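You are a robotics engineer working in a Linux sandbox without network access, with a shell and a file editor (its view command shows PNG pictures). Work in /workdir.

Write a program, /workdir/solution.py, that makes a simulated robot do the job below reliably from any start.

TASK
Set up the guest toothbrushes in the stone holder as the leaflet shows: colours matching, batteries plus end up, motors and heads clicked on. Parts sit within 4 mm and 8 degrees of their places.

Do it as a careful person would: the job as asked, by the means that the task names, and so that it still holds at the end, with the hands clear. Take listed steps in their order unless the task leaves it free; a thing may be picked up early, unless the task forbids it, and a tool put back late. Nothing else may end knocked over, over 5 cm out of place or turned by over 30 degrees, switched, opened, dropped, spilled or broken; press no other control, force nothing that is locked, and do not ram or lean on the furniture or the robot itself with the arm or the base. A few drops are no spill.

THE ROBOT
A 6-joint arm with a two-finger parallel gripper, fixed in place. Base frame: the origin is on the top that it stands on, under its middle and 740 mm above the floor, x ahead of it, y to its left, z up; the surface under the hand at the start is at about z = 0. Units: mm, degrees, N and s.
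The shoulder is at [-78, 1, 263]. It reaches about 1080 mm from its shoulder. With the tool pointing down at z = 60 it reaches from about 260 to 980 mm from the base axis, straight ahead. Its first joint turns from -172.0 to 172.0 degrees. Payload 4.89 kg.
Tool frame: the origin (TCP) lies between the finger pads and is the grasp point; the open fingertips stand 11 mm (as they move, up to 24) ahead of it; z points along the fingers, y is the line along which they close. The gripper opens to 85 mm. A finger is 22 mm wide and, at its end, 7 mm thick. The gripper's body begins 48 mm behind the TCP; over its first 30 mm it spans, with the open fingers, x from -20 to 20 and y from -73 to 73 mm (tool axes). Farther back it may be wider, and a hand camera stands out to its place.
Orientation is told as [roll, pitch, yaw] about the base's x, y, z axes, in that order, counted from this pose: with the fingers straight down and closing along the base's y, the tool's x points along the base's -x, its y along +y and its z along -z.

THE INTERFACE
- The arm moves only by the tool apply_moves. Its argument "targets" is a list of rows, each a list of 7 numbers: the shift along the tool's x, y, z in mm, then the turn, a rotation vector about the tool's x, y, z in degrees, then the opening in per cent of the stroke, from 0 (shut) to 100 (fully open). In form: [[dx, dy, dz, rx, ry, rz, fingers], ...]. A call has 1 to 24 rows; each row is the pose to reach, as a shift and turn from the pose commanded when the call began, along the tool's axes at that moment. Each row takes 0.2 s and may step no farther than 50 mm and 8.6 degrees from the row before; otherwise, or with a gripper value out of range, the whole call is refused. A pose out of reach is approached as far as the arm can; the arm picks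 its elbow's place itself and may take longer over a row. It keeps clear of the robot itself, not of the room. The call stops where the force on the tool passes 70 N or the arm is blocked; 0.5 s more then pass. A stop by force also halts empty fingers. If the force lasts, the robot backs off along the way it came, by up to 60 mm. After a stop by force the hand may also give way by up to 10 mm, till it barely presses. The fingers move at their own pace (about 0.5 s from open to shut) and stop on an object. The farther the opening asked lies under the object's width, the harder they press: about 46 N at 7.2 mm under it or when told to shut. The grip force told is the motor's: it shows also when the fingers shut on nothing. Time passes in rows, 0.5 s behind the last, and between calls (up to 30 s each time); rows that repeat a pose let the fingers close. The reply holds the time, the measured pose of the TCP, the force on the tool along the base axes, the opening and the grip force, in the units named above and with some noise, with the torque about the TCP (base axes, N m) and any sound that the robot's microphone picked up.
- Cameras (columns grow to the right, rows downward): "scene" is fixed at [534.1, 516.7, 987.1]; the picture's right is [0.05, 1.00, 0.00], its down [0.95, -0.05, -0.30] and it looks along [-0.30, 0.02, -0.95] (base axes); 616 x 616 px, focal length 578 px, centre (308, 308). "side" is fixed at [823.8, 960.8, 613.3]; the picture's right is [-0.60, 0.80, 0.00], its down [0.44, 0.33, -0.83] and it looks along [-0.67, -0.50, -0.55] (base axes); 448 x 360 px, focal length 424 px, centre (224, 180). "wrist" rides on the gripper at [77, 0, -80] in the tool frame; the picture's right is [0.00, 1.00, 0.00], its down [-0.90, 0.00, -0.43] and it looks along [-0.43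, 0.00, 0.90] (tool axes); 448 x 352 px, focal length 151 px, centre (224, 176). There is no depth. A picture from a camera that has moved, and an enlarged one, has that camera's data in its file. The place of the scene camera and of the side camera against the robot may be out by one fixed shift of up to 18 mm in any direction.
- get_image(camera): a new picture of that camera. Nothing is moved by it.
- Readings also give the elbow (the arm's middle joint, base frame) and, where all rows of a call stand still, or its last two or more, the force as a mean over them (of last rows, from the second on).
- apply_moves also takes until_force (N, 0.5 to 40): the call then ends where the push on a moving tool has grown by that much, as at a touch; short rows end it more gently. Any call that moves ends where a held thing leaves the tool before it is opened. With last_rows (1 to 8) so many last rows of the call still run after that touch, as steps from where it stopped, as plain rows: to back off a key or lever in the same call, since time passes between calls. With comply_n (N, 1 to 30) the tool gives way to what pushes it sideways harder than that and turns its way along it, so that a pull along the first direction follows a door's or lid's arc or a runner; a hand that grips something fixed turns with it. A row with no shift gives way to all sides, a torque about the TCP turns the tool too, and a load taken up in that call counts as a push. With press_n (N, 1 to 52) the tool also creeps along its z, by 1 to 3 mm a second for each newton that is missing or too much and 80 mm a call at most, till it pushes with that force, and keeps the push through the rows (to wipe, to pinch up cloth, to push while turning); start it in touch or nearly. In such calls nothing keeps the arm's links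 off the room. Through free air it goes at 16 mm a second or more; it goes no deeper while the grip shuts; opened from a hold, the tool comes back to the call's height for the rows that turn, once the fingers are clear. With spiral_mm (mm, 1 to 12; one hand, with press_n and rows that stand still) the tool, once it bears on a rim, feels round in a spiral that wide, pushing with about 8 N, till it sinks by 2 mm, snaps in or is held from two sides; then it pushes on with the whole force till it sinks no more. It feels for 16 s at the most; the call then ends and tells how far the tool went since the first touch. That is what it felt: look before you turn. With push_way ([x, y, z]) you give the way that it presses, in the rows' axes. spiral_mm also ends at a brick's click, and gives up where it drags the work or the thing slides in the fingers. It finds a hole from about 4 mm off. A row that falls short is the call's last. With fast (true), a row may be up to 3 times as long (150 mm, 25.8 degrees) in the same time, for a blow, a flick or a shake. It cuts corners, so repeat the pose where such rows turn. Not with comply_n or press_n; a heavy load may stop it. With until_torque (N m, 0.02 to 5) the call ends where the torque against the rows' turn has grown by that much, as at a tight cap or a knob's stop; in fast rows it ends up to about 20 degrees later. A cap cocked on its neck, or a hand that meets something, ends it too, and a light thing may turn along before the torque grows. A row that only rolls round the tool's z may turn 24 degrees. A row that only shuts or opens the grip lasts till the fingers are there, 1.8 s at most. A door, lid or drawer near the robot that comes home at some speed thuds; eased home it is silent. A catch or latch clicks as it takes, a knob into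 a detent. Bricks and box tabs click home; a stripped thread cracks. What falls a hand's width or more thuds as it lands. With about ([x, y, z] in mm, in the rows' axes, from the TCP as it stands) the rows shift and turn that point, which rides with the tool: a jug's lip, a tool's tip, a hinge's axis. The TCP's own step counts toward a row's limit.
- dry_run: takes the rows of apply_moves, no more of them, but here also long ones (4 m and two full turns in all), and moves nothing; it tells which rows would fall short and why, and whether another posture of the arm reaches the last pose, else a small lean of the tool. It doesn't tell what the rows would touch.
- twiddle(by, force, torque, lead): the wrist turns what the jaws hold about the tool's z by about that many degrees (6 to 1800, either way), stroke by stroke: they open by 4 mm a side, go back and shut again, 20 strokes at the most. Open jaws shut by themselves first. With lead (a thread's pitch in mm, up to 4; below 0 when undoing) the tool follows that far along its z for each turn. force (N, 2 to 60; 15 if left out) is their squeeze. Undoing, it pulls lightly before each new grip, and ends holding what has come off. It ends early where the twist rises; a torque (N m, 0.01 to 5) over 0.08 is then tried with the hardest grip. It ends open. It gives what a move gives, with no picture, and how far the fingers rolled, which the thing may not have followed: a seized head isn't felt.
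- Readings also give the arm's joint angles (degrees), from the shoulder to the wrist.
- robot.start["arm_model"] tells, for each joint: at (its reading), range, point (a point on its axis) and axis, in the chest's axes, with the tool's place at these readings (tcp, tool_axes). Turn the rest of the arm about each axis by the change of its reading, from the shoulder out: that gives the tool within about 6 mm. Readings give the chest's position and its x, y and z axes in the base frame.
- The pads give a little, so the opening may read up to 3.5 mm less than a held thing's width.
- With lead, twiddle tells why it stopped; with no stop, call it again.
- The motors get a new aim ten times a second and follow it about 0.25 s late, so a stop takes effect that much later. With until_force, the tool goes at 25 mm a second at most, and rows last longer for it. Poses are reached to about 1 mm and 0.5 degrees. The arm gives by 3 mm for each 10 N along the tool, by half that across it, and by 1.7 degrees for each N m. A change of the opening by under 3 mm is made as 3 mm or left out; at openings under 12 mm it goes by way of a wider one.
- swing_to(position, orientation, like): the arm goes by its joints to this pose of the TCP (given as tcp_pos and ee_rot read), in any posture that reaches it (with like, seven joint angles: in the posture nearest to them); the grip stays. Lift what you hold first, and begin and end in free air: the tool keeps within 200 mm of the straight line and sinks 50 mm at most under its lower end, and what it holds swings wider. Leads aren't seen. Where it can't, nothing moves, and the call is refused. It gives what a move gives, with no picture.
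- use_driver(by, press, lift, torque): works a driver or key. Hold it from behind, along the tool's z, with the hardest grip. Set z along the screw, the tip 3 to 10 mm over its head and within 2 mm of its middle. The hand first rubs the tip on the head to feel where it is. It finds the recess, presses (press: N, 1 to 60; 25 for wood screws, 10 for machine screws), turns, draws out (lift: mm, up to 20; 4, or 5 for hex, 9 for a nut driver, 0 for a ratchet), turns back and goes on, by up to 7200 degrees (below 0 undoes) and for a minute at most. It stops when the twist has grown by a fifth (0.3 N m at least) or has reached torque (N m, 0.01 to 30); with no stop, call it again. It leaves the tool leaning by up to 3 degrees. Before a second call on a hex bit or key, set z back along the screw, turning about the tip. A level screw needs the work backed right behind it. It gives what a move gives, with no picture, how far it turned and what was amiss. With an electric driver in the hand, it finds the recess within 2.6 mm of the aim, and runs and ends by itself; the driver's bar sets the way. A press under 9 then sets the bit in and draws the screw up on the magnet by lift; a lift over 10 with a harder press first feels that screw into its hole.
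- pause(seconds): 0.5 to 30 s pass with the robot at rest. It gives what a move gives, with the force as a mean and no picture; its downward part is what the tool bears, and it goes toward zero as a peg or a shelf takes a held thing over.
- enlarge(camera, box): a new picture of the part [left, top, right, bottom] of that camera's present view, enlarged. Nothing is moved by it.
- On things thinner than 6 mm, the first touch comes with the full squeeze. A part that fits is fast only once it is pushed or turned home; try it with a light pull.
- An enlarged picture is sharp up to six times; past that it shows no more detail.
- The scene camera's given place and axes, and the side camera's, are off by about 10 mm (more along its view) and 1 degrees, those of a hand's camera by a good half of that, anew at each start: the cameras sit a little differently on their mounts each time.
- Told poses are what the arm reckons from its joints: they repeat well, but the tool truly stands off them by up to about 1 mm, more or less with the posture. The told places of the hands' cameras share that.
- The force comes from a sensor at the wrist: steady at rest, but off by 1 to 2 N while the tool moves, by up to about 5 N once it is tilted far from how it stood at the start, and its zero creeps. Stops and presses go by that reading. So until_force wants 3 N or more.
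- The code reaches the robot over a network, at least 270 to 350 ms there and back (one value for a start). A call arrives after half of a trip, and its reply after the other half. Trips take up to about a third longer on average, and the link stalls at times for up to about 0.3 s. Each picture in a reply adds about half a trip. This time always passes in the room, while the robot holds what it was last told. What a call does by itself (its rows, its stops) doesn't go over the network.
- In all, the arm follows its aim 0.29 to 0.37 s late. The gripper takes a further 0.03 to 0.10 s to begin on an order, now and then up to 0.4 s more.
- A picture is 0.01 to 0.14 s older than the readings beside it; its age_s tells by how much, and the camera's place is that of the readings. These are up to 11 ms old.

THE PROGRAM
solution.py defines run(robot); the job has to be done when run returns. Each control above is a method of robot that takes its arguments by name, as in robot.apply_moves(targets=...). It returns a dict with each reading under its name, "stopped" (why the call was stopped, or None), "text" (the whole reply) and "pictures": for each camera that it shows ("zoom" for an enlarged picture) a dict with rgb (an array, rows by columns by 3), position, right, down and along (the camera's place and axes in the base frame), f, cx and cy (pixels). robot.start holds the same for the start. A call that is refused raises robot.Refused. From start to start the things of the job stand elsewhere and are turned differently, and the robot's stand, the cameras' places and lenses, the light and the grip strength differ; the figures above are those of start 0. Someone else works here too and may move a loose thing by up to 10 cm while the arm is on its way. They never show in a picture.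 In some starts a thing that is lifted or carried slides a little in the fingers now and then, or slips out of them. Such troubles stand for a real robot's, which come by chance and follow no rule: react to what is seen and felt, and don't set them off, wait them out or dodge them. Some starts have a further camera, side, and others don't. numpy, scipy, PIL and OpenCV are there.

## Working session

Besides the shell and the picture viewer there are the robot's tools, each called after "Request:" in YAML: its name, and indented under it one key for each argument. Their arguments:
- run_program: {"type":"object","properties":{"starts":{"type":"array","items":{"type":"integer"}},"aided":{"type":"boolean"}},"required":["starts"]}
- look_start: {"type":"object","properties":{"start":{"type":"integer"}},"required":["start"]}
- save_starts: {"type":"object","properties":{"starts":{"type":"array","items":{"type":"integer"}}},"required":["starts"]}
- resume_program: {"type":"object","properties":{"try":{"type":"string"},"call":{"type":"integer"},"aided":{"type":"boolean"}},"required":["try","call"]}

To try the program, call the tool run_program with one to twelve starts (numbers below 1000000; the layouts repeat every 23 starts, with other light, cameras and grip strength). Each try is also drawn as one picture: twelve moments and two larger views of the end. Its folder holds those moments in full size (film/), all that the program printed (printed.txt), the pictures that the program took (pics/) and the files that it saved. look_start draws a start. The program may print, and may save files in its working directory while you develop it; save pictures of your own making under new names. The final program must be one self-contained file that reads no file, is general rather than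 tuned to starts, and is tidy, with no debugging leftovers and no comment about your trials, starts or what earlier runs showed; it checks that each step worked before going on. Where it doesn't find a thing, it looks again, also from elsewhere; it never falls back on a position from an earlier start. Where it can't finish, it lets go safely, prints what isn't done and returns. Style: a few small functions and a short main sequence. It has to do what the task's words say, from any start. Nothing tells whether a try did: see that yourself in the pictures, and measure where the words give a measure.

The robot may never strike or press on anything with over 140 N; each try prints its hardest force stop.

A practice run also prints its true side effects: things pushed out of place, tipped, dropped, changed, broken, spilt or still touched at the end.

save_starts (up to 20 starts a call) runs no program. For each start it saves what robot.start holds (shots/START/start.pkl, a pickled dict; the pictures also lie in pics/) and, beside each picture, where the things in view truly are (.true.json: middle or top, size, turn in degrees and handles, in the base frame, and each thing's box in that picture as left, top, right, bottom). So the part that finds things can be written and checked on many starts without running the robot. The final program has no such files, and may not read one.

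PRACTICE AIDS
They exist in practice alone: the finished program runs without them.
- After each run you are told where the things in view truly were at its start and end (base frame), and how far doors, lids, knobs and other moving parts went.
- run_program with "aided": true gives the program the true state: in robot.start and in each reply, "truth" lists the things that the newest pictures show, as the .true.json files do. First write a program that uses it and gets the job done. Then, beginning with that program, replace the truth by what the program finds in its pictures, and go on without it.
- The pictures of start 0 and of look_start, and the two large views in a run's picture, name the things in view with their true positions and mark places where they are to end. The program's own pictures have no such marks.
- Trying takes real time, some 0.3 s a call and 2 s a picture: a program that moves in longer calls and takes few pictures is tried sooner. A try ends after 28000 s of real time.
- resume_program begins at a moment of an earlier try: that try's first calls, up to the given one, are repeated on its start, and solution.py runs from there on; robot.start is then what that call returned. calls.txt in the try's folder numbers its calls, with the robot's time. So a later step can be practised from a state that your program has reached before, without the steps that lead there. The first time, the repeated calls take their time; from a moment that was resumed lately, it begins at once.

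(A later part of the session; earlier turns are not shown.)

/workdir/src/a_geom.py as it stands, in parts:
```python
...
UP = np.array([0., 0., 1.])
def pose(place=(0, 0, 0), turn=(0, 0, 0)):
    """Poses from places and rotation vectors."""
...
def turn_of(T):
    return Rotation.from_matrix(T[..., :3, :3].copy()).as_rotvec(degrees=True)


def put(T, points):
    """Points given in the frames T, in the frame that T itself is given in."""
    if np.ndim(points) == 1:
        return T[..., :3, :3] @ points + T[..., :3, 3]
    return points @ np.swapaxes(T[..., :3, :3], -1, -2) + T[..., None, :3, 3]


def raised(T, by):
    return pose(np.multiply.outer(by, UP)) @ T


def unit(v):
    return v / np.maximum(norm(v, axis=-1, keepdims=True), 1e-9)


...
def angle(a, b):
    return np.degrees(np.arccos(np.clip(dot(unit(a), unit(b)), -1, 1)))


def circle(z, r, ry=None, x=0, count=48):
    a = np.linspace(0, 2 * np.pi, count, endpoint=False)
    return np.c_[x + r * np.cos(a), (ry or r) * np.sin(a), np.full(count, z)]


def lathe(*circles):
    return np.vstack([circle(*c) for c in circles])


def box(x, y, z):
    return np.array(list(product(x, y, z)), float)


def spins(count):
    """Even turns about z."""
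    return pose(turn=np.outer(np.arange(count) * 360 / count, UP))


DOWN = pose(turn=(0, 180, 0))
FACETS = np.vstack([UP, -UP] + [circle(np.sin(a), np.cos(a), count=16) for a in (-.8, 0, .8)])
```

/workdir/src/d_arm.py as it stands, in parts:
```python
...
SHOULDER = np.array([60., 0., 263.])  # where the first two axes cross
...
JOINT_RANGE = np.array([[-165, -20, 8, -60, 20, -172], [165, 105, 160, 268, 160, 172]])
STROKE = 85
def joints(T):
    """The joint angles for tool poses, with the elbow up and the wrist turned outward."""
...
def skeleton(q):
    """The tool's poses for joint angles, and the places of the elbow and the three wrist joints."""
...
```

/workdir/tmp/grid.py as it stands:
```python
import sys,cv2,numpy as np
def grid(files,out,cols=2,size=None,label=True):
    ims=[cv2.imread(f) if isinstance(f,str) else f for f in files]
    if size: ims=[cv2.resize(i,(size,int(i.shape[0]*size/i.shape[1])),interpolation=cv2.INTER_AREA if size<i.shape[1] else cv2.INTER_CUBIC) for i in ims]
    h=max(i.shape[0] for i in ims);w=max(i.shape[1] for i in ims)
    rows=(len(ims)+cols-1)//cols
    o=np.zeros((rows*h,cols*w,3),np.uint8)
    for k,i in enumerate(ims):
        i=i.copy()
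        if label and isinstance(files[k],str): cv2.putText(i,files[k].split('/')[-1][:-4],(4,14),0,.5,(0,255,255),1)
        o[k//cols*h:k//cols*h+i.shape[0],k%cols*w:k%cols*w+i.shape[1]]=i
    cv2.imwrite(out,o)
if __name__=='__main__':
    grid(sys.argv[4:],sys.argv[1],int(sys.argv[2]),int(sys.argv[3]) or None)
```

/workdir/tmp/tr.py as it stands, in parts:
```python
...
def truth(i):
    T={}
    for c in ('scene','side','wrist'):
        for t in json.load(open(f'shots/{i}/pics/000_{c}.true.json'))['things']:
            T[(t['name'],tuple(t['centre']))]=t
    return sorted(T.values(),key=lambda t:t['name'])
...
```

View /workdir/tmp/a.png

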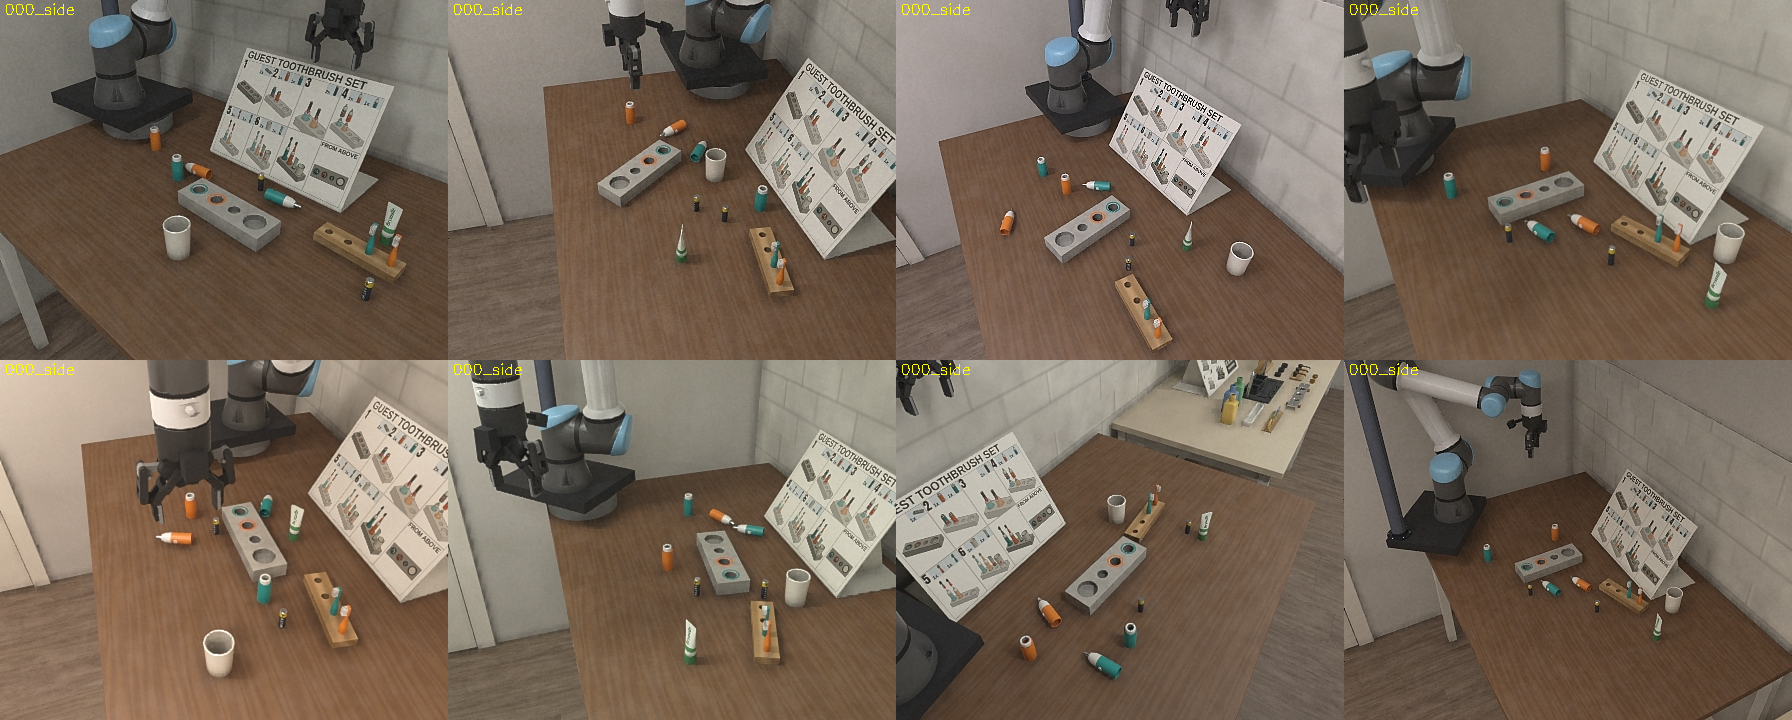

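```bash
cd /workdir && cat > src/b_things.py <<'E'
# ---------------------------------------------------------------------------------- the things

@dataclass(eq=False)
class Thing:
    """Its frame has z up from the foot and the front toward -y. A piece is (colour, corners), or
    (colour, corners, facing) for a mark on the piece before it."""
    name: str
    pieces: list
    symmetry: int = 1      # how many turns about z look alike; 0 if it is round
    seat: tuple = ()       # where its foot belongs, in the holder's frame
    entry: float = 0       # how far it slides into the seat
    base: object = None    # the thing that takes it
    grips: tuple = ()      # heights at which it is gripped
    width: float = 0       # between the jaws
    squeeze: float = 10    # how much narrower than that the jaws are asked to go
    across: tuple = ()     # the tool's turns about z that suit it; any, if there are none
    clicks: bool = False
    pose: object = None    # None while it is not known
    last_seen: object = None
    done: bool = False

    def __post_init__(self):
        self.corners = np.vstack([piece[1] for piece in self.pieces])
        self.low, self.high = self.corners.min(0), self.corners.max(0)
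        self.middle, self.size = (self.low + self.high) / 2, self.high - self.low
        self.radius = self.size[0] / 2
        self.extents = [(piece[1] @ FACETS.T).max(0) for piece in self.pieces if len(piece) == 2]

    @property
    def centre(self):
        return put(self.pose, self.middle)

    def bounds(self, T, margin):
        return put(T, box(*zip(self.low - margin, self.high + margin)))

    def gap(self, points, within):
        """The distance of points from it; rough where it exceeds within."""
        points = put(inv(self.pose), points)
        gap = norm(np.maximum(abs(points - self.middle) - self.size / 2, 0), axis=-1)
        near = gap < within
        spans = points[near] @ FACETS.T
        gap[near] = np.min([(spans - extent).max(1) for extent in self.extents], axis=0)
        return gap


def holder_model():
    pieces = [('stone', box((-120, 120), (-40, 40), (0, 38)))]
    for colour, x, r in (('teal', -90, 21.5), ('hole', -90, 17), ('orange', -32, 21.5),
                         ('hole', -32, 17)):
        pieces.append((colour, circle(38, r, x=x), UP))
    pieces += [('hole', circle(36.6, r, x=x), UP) for x, r in ((22, 13.25), (81, 25.1))]
    return Thing('holder', pieces)


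def brush_models(colour, x, holder):
    handle = Thing(colour + ' handle', [
        (colour, lathe((0, 14), (58, 14))),
        ('white', lathe((58, 11.3), (68, 11.3))), ('hole', circle(68, 7.5), UP),
    ], 0, (x, 0, 8), 30, holder, (47,), 28)
    battery = Thing('battery for the ' + handle.name, [
        ('navy', lathe((0, 7), (36.3, 7))),
        ('yellow', lathe((36.3, 7), (48, 7))), ('steel', lathe((48, 7), (48.8, 6.6)), UP),
    ], 0, (x, 0, 38), 38, handle, (46,), 14)
    button = put(pose((0, -13, 38), (90, 0, 0)), lathe((0, 4.5), (2, 4.5)))
    motor = Thing(colour + ' motor', [
        (colour, lathe((0, 14), (50, 14))), ('white', button, (0, -1, 0)),
        ('white', lathe((50, 14), (64.6, 11.9), (74.2, 7.7))),
        ('steel', lathe((74.2, 3), (90, 3))),
    ], 1, (x, 0, 66), 23, handle, (45, 20), 28, clicks=True)
    head = Thing(colour + ' head', [
        (colour, lathe((0, 7.2), (18, 7.2), (42, 3.3))), (colour, lathe((42, 3.3), (54, 3))),
        (colour, box((-5, 5), (-2.7, 2.4), (54, 75))),
        ('white', box((-4.1, 4.1), (-12, -2.7), (55, 73)), (0, -1, 0)),
    ], 1, (x, 0, 140), 16, motor, (63,), 11, across=(90, 270), clicks=True)
    return handle, battery, motor, head


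def part_models(holder):
    """The parts in the order of the leaflet."""
    tube = Thing('toothpaste', [
        ('green', lathe((0, 12.45), (18, 12.45))),
        ('white', lathe((18, 11.6), (28, 12, 10.8))),
        ('green', lathe((28, 12, 10.8), (44, 12.9, 8.4))),
        ('white', lathe((44, 12.9, 8.4), (97, 17.1, 1))),
    ], 2, (22, 0, 22), 16, holder, (73,), 11, 5, (90, 270))
    cup = Thing('cup', [
        ('white', lathe((0, 23.4), (75, 27.15))),
        ('rim', circle(75, 27.15), UP), ('hole', circle(75, 24), UP),
    ], 0, (81, 0, 22), 16, holder, (62,), 54, 4)
    brushes = brush_models('teal', -90, holder), brush_models('orange', -32, holder)
    return [part for step in zip(*brushes) for part in step] + [tube, cup]


def block_model():
    holes = [('hole', circle(32, 9, x=x), UP) for x in (-69, -23, 23, 69)]
    return Thing('peg block', [('wood', box((-90, 90), (-25, 25), (0, 32)))] + holes, 2)


def leaflet_model():
    sheet = put(pose(turn=(-27, 0, 0)), box((-210, 210), (0, 2), (0, 297)))
    return Thing('leaflet', [('paper', sheet)])


def stand_model():
    """The robot's own foot."""
    return Thing('stand', [('', box((-140, 160), (-130, 130), (0, 100))),
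                           ('', lathe((0, 80, 80, 60), (340, 80, 80, 60)))], pose=pose())


E
sed -i 's/for a in (-.8, 0, .8)/for a in (-.8, 0, .47, 1)/' src/a_geom.py
cat >> src/d_arm.py <<'E'
def slack(T):
    """How far tool poses are inside what the arm can do without meeting itself or its mast."""
    q = joints(T)
    wrist = skeleton(q)[1][1] - SHOULDER
    wrist[..., 2] = np.maximum(wrist[..., 2], 0)
    to_ends = np.minimum(q - JOINT_RANGE[0], JOINT_RANGE[1] - q).min(-1)
    to_mast = q[..., 1] + 15 - .27 * np.maximum(q[..., 0] - 60, 0)
    return np.min([to_ends, to_mast, (norm(wrist, axis=-1) - 170) / 4], axis=0)


def tips(width):
    """How far the fingertips stand ahead of the TCP."""
    return np.sqrt(57.5 ** 2 - (width / 2 - 5.7) ** 2) - 33


def beads(a, b, radius):
    """A row of balls (x, y, z, radius)."""
    count = int(norm(np.subtract(b, a)) / radius / 1.3) + 2
    return np.c_[np.linspace(a, b, count), np.full(count, radius)]


def hand_balls(width):
    """Balls that fill the gripper and its camera, in the tool's frame."""
    y, tip = width / 2, tips(width)
    quarter = np.vstack([beads((7.5, y + 3.5, tip - 3.5), (7.5, y + 3.5, tip - 36), 4),
                         beads((4, y + 7, tip - 14), (4, y + 7, tip - 36), 7),
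                         beads((3, y + 16, tip - 47), (3, 58, -70), 14),
                         beads((10, y + 6, tip - 52), (10, 14, -74), 10)])
    return np.vstack([quarter * (a, b, 1, 1) for a, b in product((1, -1), repeat=2)] + [
        beads((0, -52, -86), (0, 52, -86), 22), beads((0, 0, -108), (0, 0, -200), 43),
        beads((-41, -5, -94), (-41, -5, -110), 18), beads((-41, 5, -94), (-41, 5, -110), 18),
        beads((50, 0, -112), (84, 0, -96), 24)])


def arm_balls(T, balls):
    """The given balls of the tool and those of wrist and forearm, in the base frame."""
    places = skeleton(joints(T))[1]
    links = np.concatenate([np.linspace(a, b, 4)[1:] for a, b in zip(places, places[1:])])
    centres = np.concatenate([put(T, balls[:, :3]), np.moveaxis(links, 0, -2)], axis=-2)
    return centres, np.r_[balls[:, 3], np.full(len(links), 65)]


def lowest(T, balls):
    centres, radii = arm_balls(T, balls)
    return (centres[..., 2] - radii).min(-1)


def clearance(T, balls, things):
    centres, radii = arm_balls(T, balls)
    gaps = [(thing.gap(centres, radii + 25) - radii).min(-1) for thing in things]
    return np.minimum(np.min(gaps, axis=0), 25)


class Arm:
    """Moves the robot and keeps its latest readings."""

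    def __init__(self, robot):
        self.robot, self.opening, self.clicked = robot, STROKE, False
        self.note(robot.start)

    def note(self, reply):
        turn = Rotation.from_euler('xyz', reply['ee_rot'], degrees=True).as_rotvec(degrees=True)
        self.pose = pose(reply['tcp_pos'], turn) @ DOWN
        self.angles = np.delete(reply['joint angles'], 2)
        self.width, self.push = reply['gripper_width'], reply['contact_force'][2]
        self.clicked |= any(sound in str(reply.get('heard')) for sound in ('snap', 'click'))
        return reply['stopped']

    def follow(self, path, **options):
        """Goes through the poses; tells why it stopped, if it did."""
        for first in range(0, len(path), 20):
            steps = inv(self.pose) @ path[first:first + 20]
            fingers = np.full(len(steps), 100 * self.opening / STROKE)
            rows = np.c_[steps[:, :3, 3], turn_of(steps), fingers]
            stopped = self.note(self.robot.apply_moves(targets=rows.tolist(), **options))
            if stopped:
                return stopped

    def line(self, goal, step=40, **options):
        move = inv(self.pose) @ goal
        count = int(max(norm(move[:3, 3]) / step, norm(turn_of(move)) / 7)) + 1
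        share = np.arange(1, count + 1)[:, None] / count
        return self.follow(self.pose @ pose(share * move[:3, 3], share * turn_of(move)), **options)

    def lift(self, by, step=40, **options):
        return self.line(raised(self.pose, by), step, **options)

    def jaws(self, opening):
        self.opening = float(np.clip(opening, 0, STROKE))
        self.follow(np.array([self.pose] * 2))

    def swing(self, goal):
        """Goes by the joints, which also brings the wrist into the posture that joints() assumes."""
        turn = Rotation.from_matrix((goal @ DOWN)[:3, :3]).as_euler('xyz', degrees=True)
        self.note(self.robot.swing_to(position=goal[:3, 3].tolist(), orientation=turn.tolist(),
                                      like=np.insert(joints(goal), 2, 0).tolist()))


E
cat > dev/collect.py <<'E'
import pickle
OVERHEAD=115
rng=np.random.default_rng(0)
class C:
    def __init__(s,robot):
        s.robot=robot; s.arm=Arm(robot); s.log=[]
        p=robot.start['pictures']['wrist']; s.f=p['f']
        T=pose(p['position']); T[:3,:3]=np.array([p['right'],p['down'],p['along']]).T; s.lens=inv(s.arm.pose)@T
        s.truth={}; s.add(robot.start.get('truth')); s.things=[stand_model()]
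    def add(s,tr):
        for t in tr or []: s.truth[(t['name'],round(t['centre'][0]/4),round(t['centre'][1]/4))]=t
    def pic(s,tag,pts=None,cam='wrist'):
        if pts is None: r=s.robot.get_image(camera=cam)
        else:
            q=put(inv(s.arm.pose@s.lens),pts); uv=q[:,:2]/np.maximum(q[:,2:],20)*s.f+[224,176]; size=np.array([448,352.])
            uv=np.clip(uv,0,size)
            half=size/2*np.clip((np.ptp(uv,axis=0)/size).max(),1/6,1); c=np.clip((uv.min(0)+uv.max(0))/2,half,size-half)
            r=s.robot.enlarge(camera='wrist',box=np.r_[c-half,c+half].round().astype(int).tolist())
        p=list(r['pictures'].values())[0]; s.add(r.get('truth'))
        s.log.append(dict(p,tag=tag,tool=s.arm.pose.copy(),width=s.arm.width,truth=r.get('truth')))
    def travel(s,goal):
        a=s.arm; balls=hand_balls(a.opening); ends=joints(np.array([a.pose,goal]))
        for floor in (OVERHEAD,170,240,300):
            def route(n):
                line=skeleton(np.linspace(*ends,n))[0]; return raised(line,np.maximum(floor-lowest(line,balls),0))
            path=route(30)
            if clearance(path,balls,s.things)[1:].min()>10 and slack(path)[1:].min()>-1: break
        else: print('no route',clearance(path,balls,s.things).min(),slack(path).min()); return False
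        st=inv(path[:-1])@path[1:]; n=int(29*max(norm(st[:,:3,3],axis=1).max()/42,norm(turn_of(st),axis=1).max()/7.5))+2
        path=route(n)
        if path[0][2,3]-a.pose[2,3]>2: a.line(path[0])
        r=a.follow(path[1:])
        if norm((path[-1]-goal)[:3,3])>2: r=r or a.line(goal)
        if r or norm((a.pose-goal)[:3,3])>4: print('SHORT',r,(a.pose-goal)[:3,3].round(),joints(goal).round(),a.angles)
        return True
    def viewpoint(s,point,distance,earlier,steep=35):
        n=1500
        turn=pose(turn=np.c_[rng.normal(0,14,(n,2)),np.zeros(n)])@spins(n)@DOWN
        ray=unit(np.c_[rng.uniform(-.5,.5,n),rng.uniform(-.5,0,n),np.ones(n)])*distance*rng.uniform(1,1.6,(n,1))
        T=pose(point)@turn@pose(-put(s.lens,ray)); sight=put(T,s.lens[:3,3])-point; balls=hand_balls(85)
        cost=abs(joints(T)-joints(s.arm.pose)).max(1)/8+norm(sight,axis=1)/8+abs(angle(sight,UP)-steep)/2+np.maximum(10-slack(T),0)
        for e in earlier: cost+=np.maximum(60-angle(sight,e),0)
        ok=(slack(T)>2)&(lowest(T,balls)>OVERHEAD); T,sight,cost=T[ok],sight[ok],cost[ok]
        o=np.argsort(cost)[:150]; o=o[clearance(T[o],balls,s.things)>20]
        for i in o[:4]:
            if s.travel(T[i]): return sight[i]
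        print('no viewpoint',point); return UP
def run(robot):
    c=C(robot); a=c.arm; p=robot.start['pictures']['scene']
    c.log.append(dict(p,tag='scene',truth=robot.start.get('truth')))
    aim=np.array(p['position'])-np.array(p['along'])*p['position'][2]/p['along'][2]
    b=np.degrees(np.arctan2(aim[1],aim[0]-60))
    def vantage(yaw):
        T=pose(aim+[0,0,390],[0,0,b+yaw])@DOWN; return T
    if a.pose[2,3]<380: a.lift(390-a.pose[2,3])
    V=sorted([vantage(-90),vantage(90)],key=lambda T:abs(joints(T)[5]-joints(a.pose)[5]))
    if a.angles[4]<0:
        try: a.swing(V[0]); print('swung',a.angles)
        except robot.Refused as e: print('refused',e); return
    for k,T in enumerate(V):
        c.travel(T); c.pic('wide')
        for u in (-280,0,280):
            c.pic('tile',put(pose(aim,[0,0,b]),box((u-190,u+190),(-150,150),(0,)))-T[:3,0]*50)
    c.pic('scene',cam='scene')
    tr=list(c.truth.values()); seen=[]
    for t in tr:
        if not any(t['name']==u['name'] and norm(np.subtract(t['centre'],u['centre']))<8 for u in seen): seen.append(t)
    for t in seen:
        if t['name']=='leaflet':
            L=leaflet_model(); F=pose(t['centre'][:2]+[0],[0,0,t['yaw']]); L.pose=F@pose((0,-96,0))
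            c.things+=[L,Thing('wall',[('',box((-600,600),(130,400),(0,1500)))],pose=F)]
    print(len(seen),len(c.things))
    H=[t for t in seen if 'holder' in t['name']][0]; HT=pose(H['centre'][:2]+[0],[0,0,H['yaw']]); e=[]
    for d,st in ((330,10),(220,35),(200,35),(200,35)):
        e.append(c.viewpoint(put(HT,np.array([0,0,38])),d,e,st)); c.pic('cal',holder_model().bounds(HT,10))
    for t in sorted(seen,key=lambda t:np.hypot(*t['centre'][:2])):
        if t['name'] in ('leaflet','stone holder','peg block'): continue
        e=[]
        for k in range(3 if 'motor' in t['name'] else 2):
            e.append(c.viewpoint(np.array(t['centre']),200,e)); r=max(t['size'])/2+12; c.pic(t['name'],np.array(t['centre'])+FACETS*r); c.log[-1]['aim']=t
    for l in c.log: l['rgb']=cv2.imencode('.png',l['rgb'])[1]
    pickle.dump((c.log,seen),open('log.pkl','wb'))
E
cat src/a_geom.py src/b_things.py src/d_arm.py dev/collect.py > solution.py && python3 -c "
exec(open('solution.py').read()); print(len(hand_balls(30)), [p.name for p in part_models(holder_model())])"
```

```text
99 ['teal handle', 'orange handle', 'battery for the teal handle', 'battery for the orange handle', 'teal motor', 'orange motor', 'teal head', 'orange head', 'toothpaste', 'cup']
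```

Request:
run_program:
  starts: [3,12]
  aided: true

```text
start 3: the program ran to its end; ended at 114 s after 67 calls; force stops 0; side effects: none; picture: runs/013_start3/film.png
truly, at the start (base frame, mm): stone holder middle [253.0, 516.0, 19.0], turned 10.0 degrees; brush handle middle [266.0, 218.0, 34.0], turned 5.0 degrees; battery middle [177.0, 619.0, 25.0], turned 69.0 degrees; brush handle middle [236.0, 335.0, 34.0], turned 131.0 degrees; battery middle [227.0, 678.0, 25.0], turned 148.0 degrees; travel toothpaste middle [56.0, 706.0, 49.0], turned -141.0 degrees; rinsing cup middle [-9.0, 824.0, 38.0], turned -65.0 degrees; brush motor middle [151.0, 371.0, 14.0], turned -39.0 degrees; brush head middle [270.0, 816.0, 58.0], turned 85.0 degrees; brush motor middle [436.0, 364.0, 14.0], turned -121.0 degrees; brush head middle [274.0, 862.0, 58.0], turned 85.0 degrees; leaflet middle [-106.0, 404.0, 133.0], turned 92.0 degrees
truly, at the end (base frame, mm): stone holder middle [253.0, 516.0, 19.0], turned 10.0 degrees; brush handle middle [266.0, 218.0, 34.0], turned 5.0 degrees; battery middle [177.0, 619.0, 25.0], turned 69.0 degrees; brush handle middle [236.0, 335.0, 34.0], turned 131.0 degrees; battery middle [227.0, 678.0, 25.0], turned 148.0 degrees; travel toothpaste middle [56.0, 706.0, 49.0], turned -141.0 degrees; rinsing cup middle [-9.0, 824.0, 38.0], turned -65.0 degrees; brush motor middle [151.0, 371.0, 14.0], turned -39.0 degrees; brush head middle [270.0, 816.0, 58.0], turned 85.0 degrees; brush motor middle [436.0, 364.0, 14.0], turned -121.0 degrees; brush head middle [274.0, 862.0, 58.0], turned 85.0 degrees; peg block middle [266.0, 793.0, 16.0], turned 85.0 degrees
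swung [58.5 13.2 83.3 96.6 90.1 77.1]
13 3

start 12: the program ran to its end; ended at 107 s after 65 calls; force stops 0; side effects: none; picture: runs/013_start12/film.png
truly, at the start (base frame, mm): stone holder middle [470.0, -136.0, 19.0], turned 40.0 degrees; brush handle middle [236.0, -140.0, 34.0], turned -167.0 degrees; battery middle [438.0, -292.0, 25.0], turned -166.0 degrees; brush handle middle [458.0, 32.0, 34.0], turned 122.0 degrees; battery middle [676.0, -330.0, 25.0], turned -90.0 degrees; travel toothpaste middle [877.0, -410.0, 49.0], turned -63.0 degrees; rinsing cup middle [923.0, -270.0, 38.0], turned 0.0 degrees; brush motor middle [497.0, -255.0, 14.0], turned 144.0 degrees; brush head middle [775.0, -265.0, 58.0], turned -34.0 degrees; brush motor middle [598.0, -214.0, 14.0], turned 147.0 degrees; brush head middle [813.0, -290.0, 58.0], turned -34.0 degrees
truly, at the end (base frame, mm): stone holder middle [470.0, -136.0, 19.0], turned 40.0 degrees; brush handle middle [236.0, -140.0, 34.0], turned -167.0 degrees; battery middle [438.0, -292.0, 25.0], turned -166.0 degrees; brush handle middle [458.0, 32.0, 34.0], turned 122.0 degrees; battery middle [676.0, -330.0, 25.0], turned -90.0 degrees; travel toothpaste middle [877.0, -410.0, 49.0], turned -63.0 degrees; rinsing cup middle [923.0, -270.0, 38.0], turned 0.0 degrees; brush motor middle [497.0, -255.0, 14.0], turned 144.0 degrees; brush head middle [775.0, -265.0, 58.0], turned -34.0 degrees; brush motor middle [598.0, -214.0, 14.0], turned 147.0 degrees; brush head middle [813.0, -290.0, 58.0], turned -34.0 degrees; peg block middle [757.0, -250.0, 16.0], turned -34.0 degrees; leaflet middle [799.0, -20.0, 133.0], turned -52.0 degrees
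13 3
```

View /workdir/runs/013_start3/film.png

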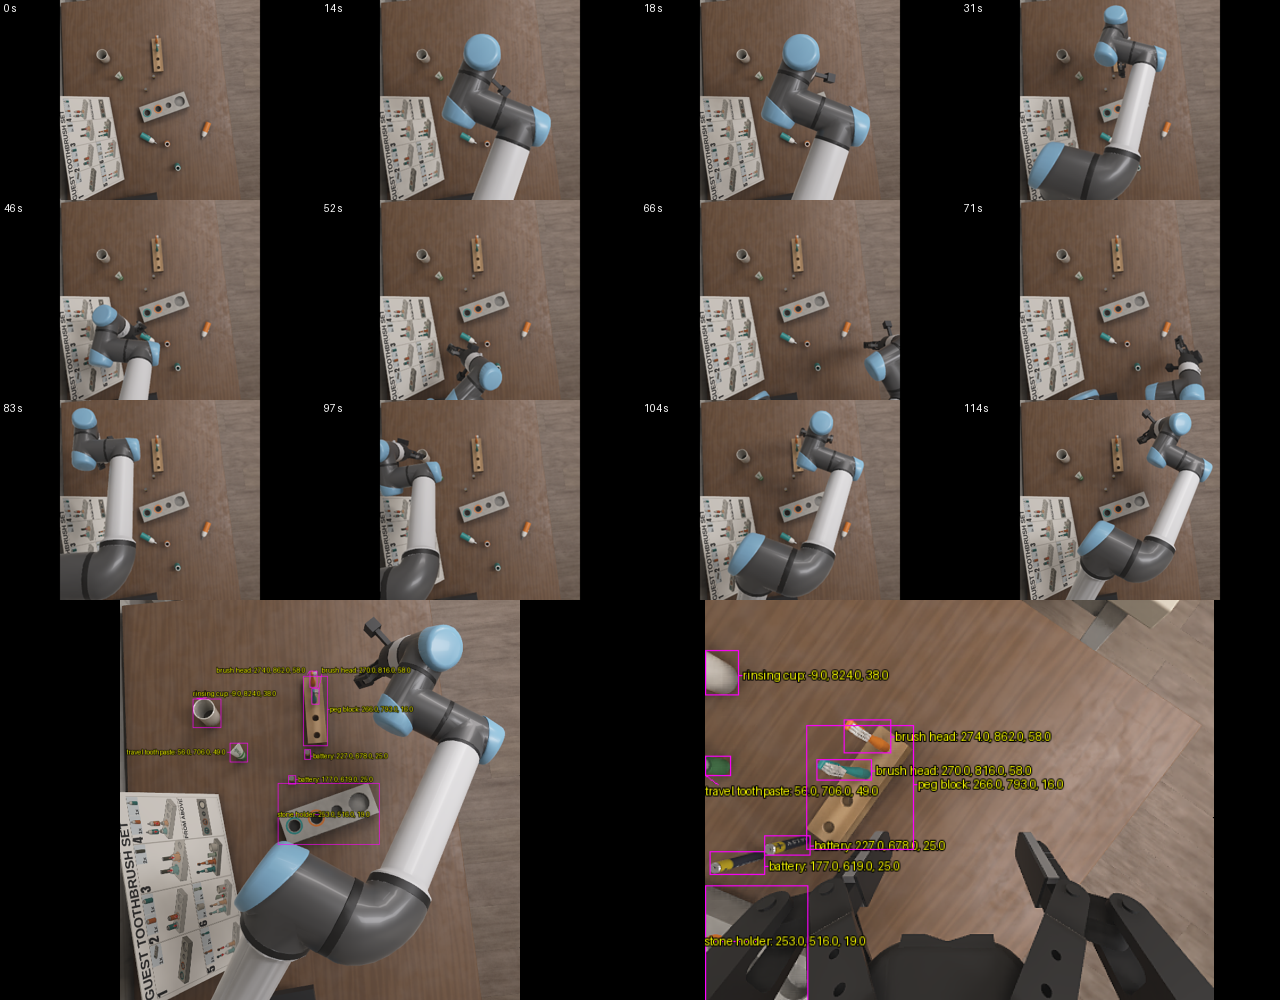

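```bash
cd /workdir; du -sh runs/013_start3; df -h . | tail -1; head -8 runs/013_start3/calls.txt | cut -c1-200; cat > tmp/showlog.py <<'E'
import sys,pickle,cv2
sys.path.insert(0,'tmp')
from grid import grid
L=pickle.load(open(sys.argv[1]+'/log.pkl','rb'))[0]
idx=eval(sys.argv[2]); cols=int(sys.argv[3]); size=int(sys.argv[4]) if len(sys.argv)>4 else None
ims=[]
for i in idx:
    im=cv2.imdecode(L[i]['rgb'],1)[:,:,::-1].copy(); cv2.putText(im,f"{i} {L[i]['tag']}",(4,14),0,.5,(0,255,255),1); ims.append(im)
grid(ims,'tmp/a.png',cols,size)
E
python3 tmp/showlog.py runs/013_start3 "list(range(1,9))+list(range(10,14))" 4 448
```

```text
19M	runs/013_start3
/dev/vda        252G  1.6G   80G   2% /
1 6.1 s swing_to
2 7.2 s apply_moves
3 7.6 s get_image
4 8.1 s enlarge
5 8.6 s enlarge
6 9.2 s enlarge
7 14.3 s apply_moves
8 16.1 s apply_moves
```

View /workdir/tmp/a.png

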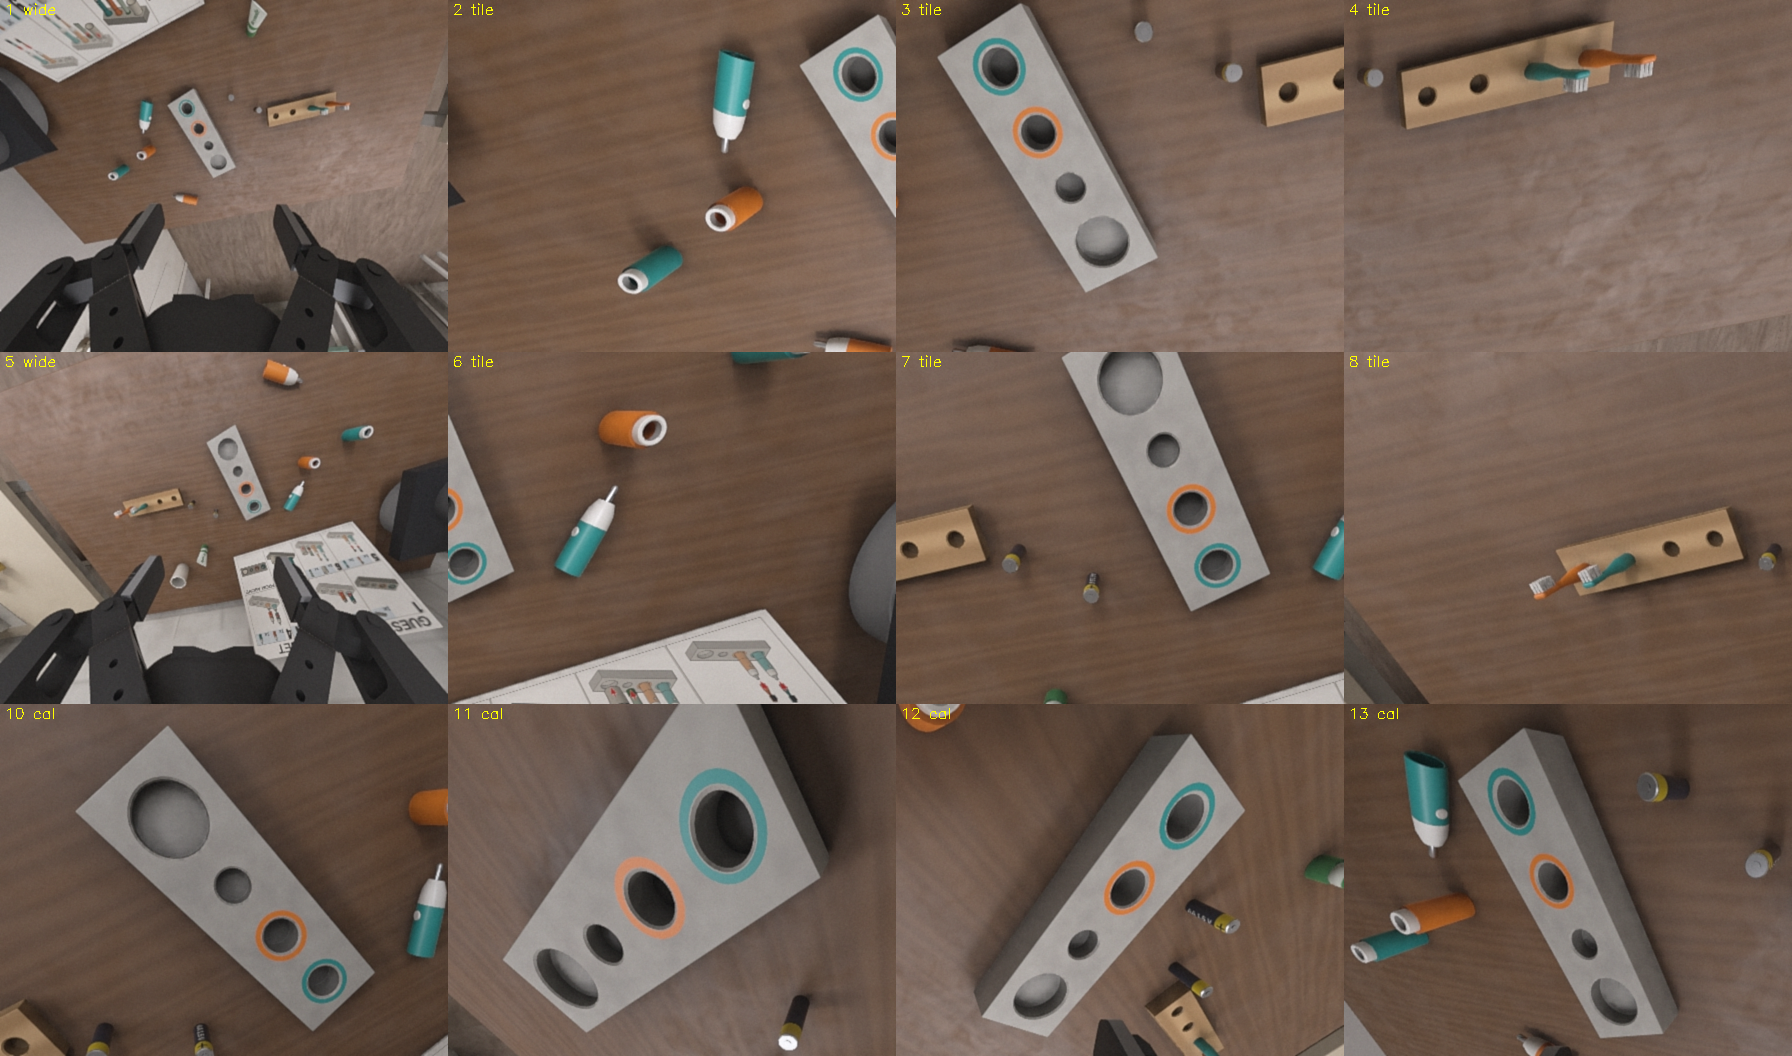

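```bash
cd /workdir && python3 - <<'E'
s=open('dev/collect.py').read()
s=s.replace("""        for u in (-280,0,280):
            c.pic('tile',put(pose(aim,[0,0,b]),box((u-190,u+190),(-150,150),(0,)))-T[:3,0]*50)
""","""        for u,v in product((0,132,264),(0,86)): c.pic('tile',[u,v,u+184,v+144])
""").replace("""        else:
            q=put(inv""","""        elif isinstance(pts,list): r=s.robot.enlarge(camera='wrist',box=pts)
        else:
            q=put(inv""")
open('dev/collect.py','w').write(s)
E
cat src/a_geom.py src/b_things.py src/d_arm.py dev/collect.py > solution.py
```

```text
(no output)
```

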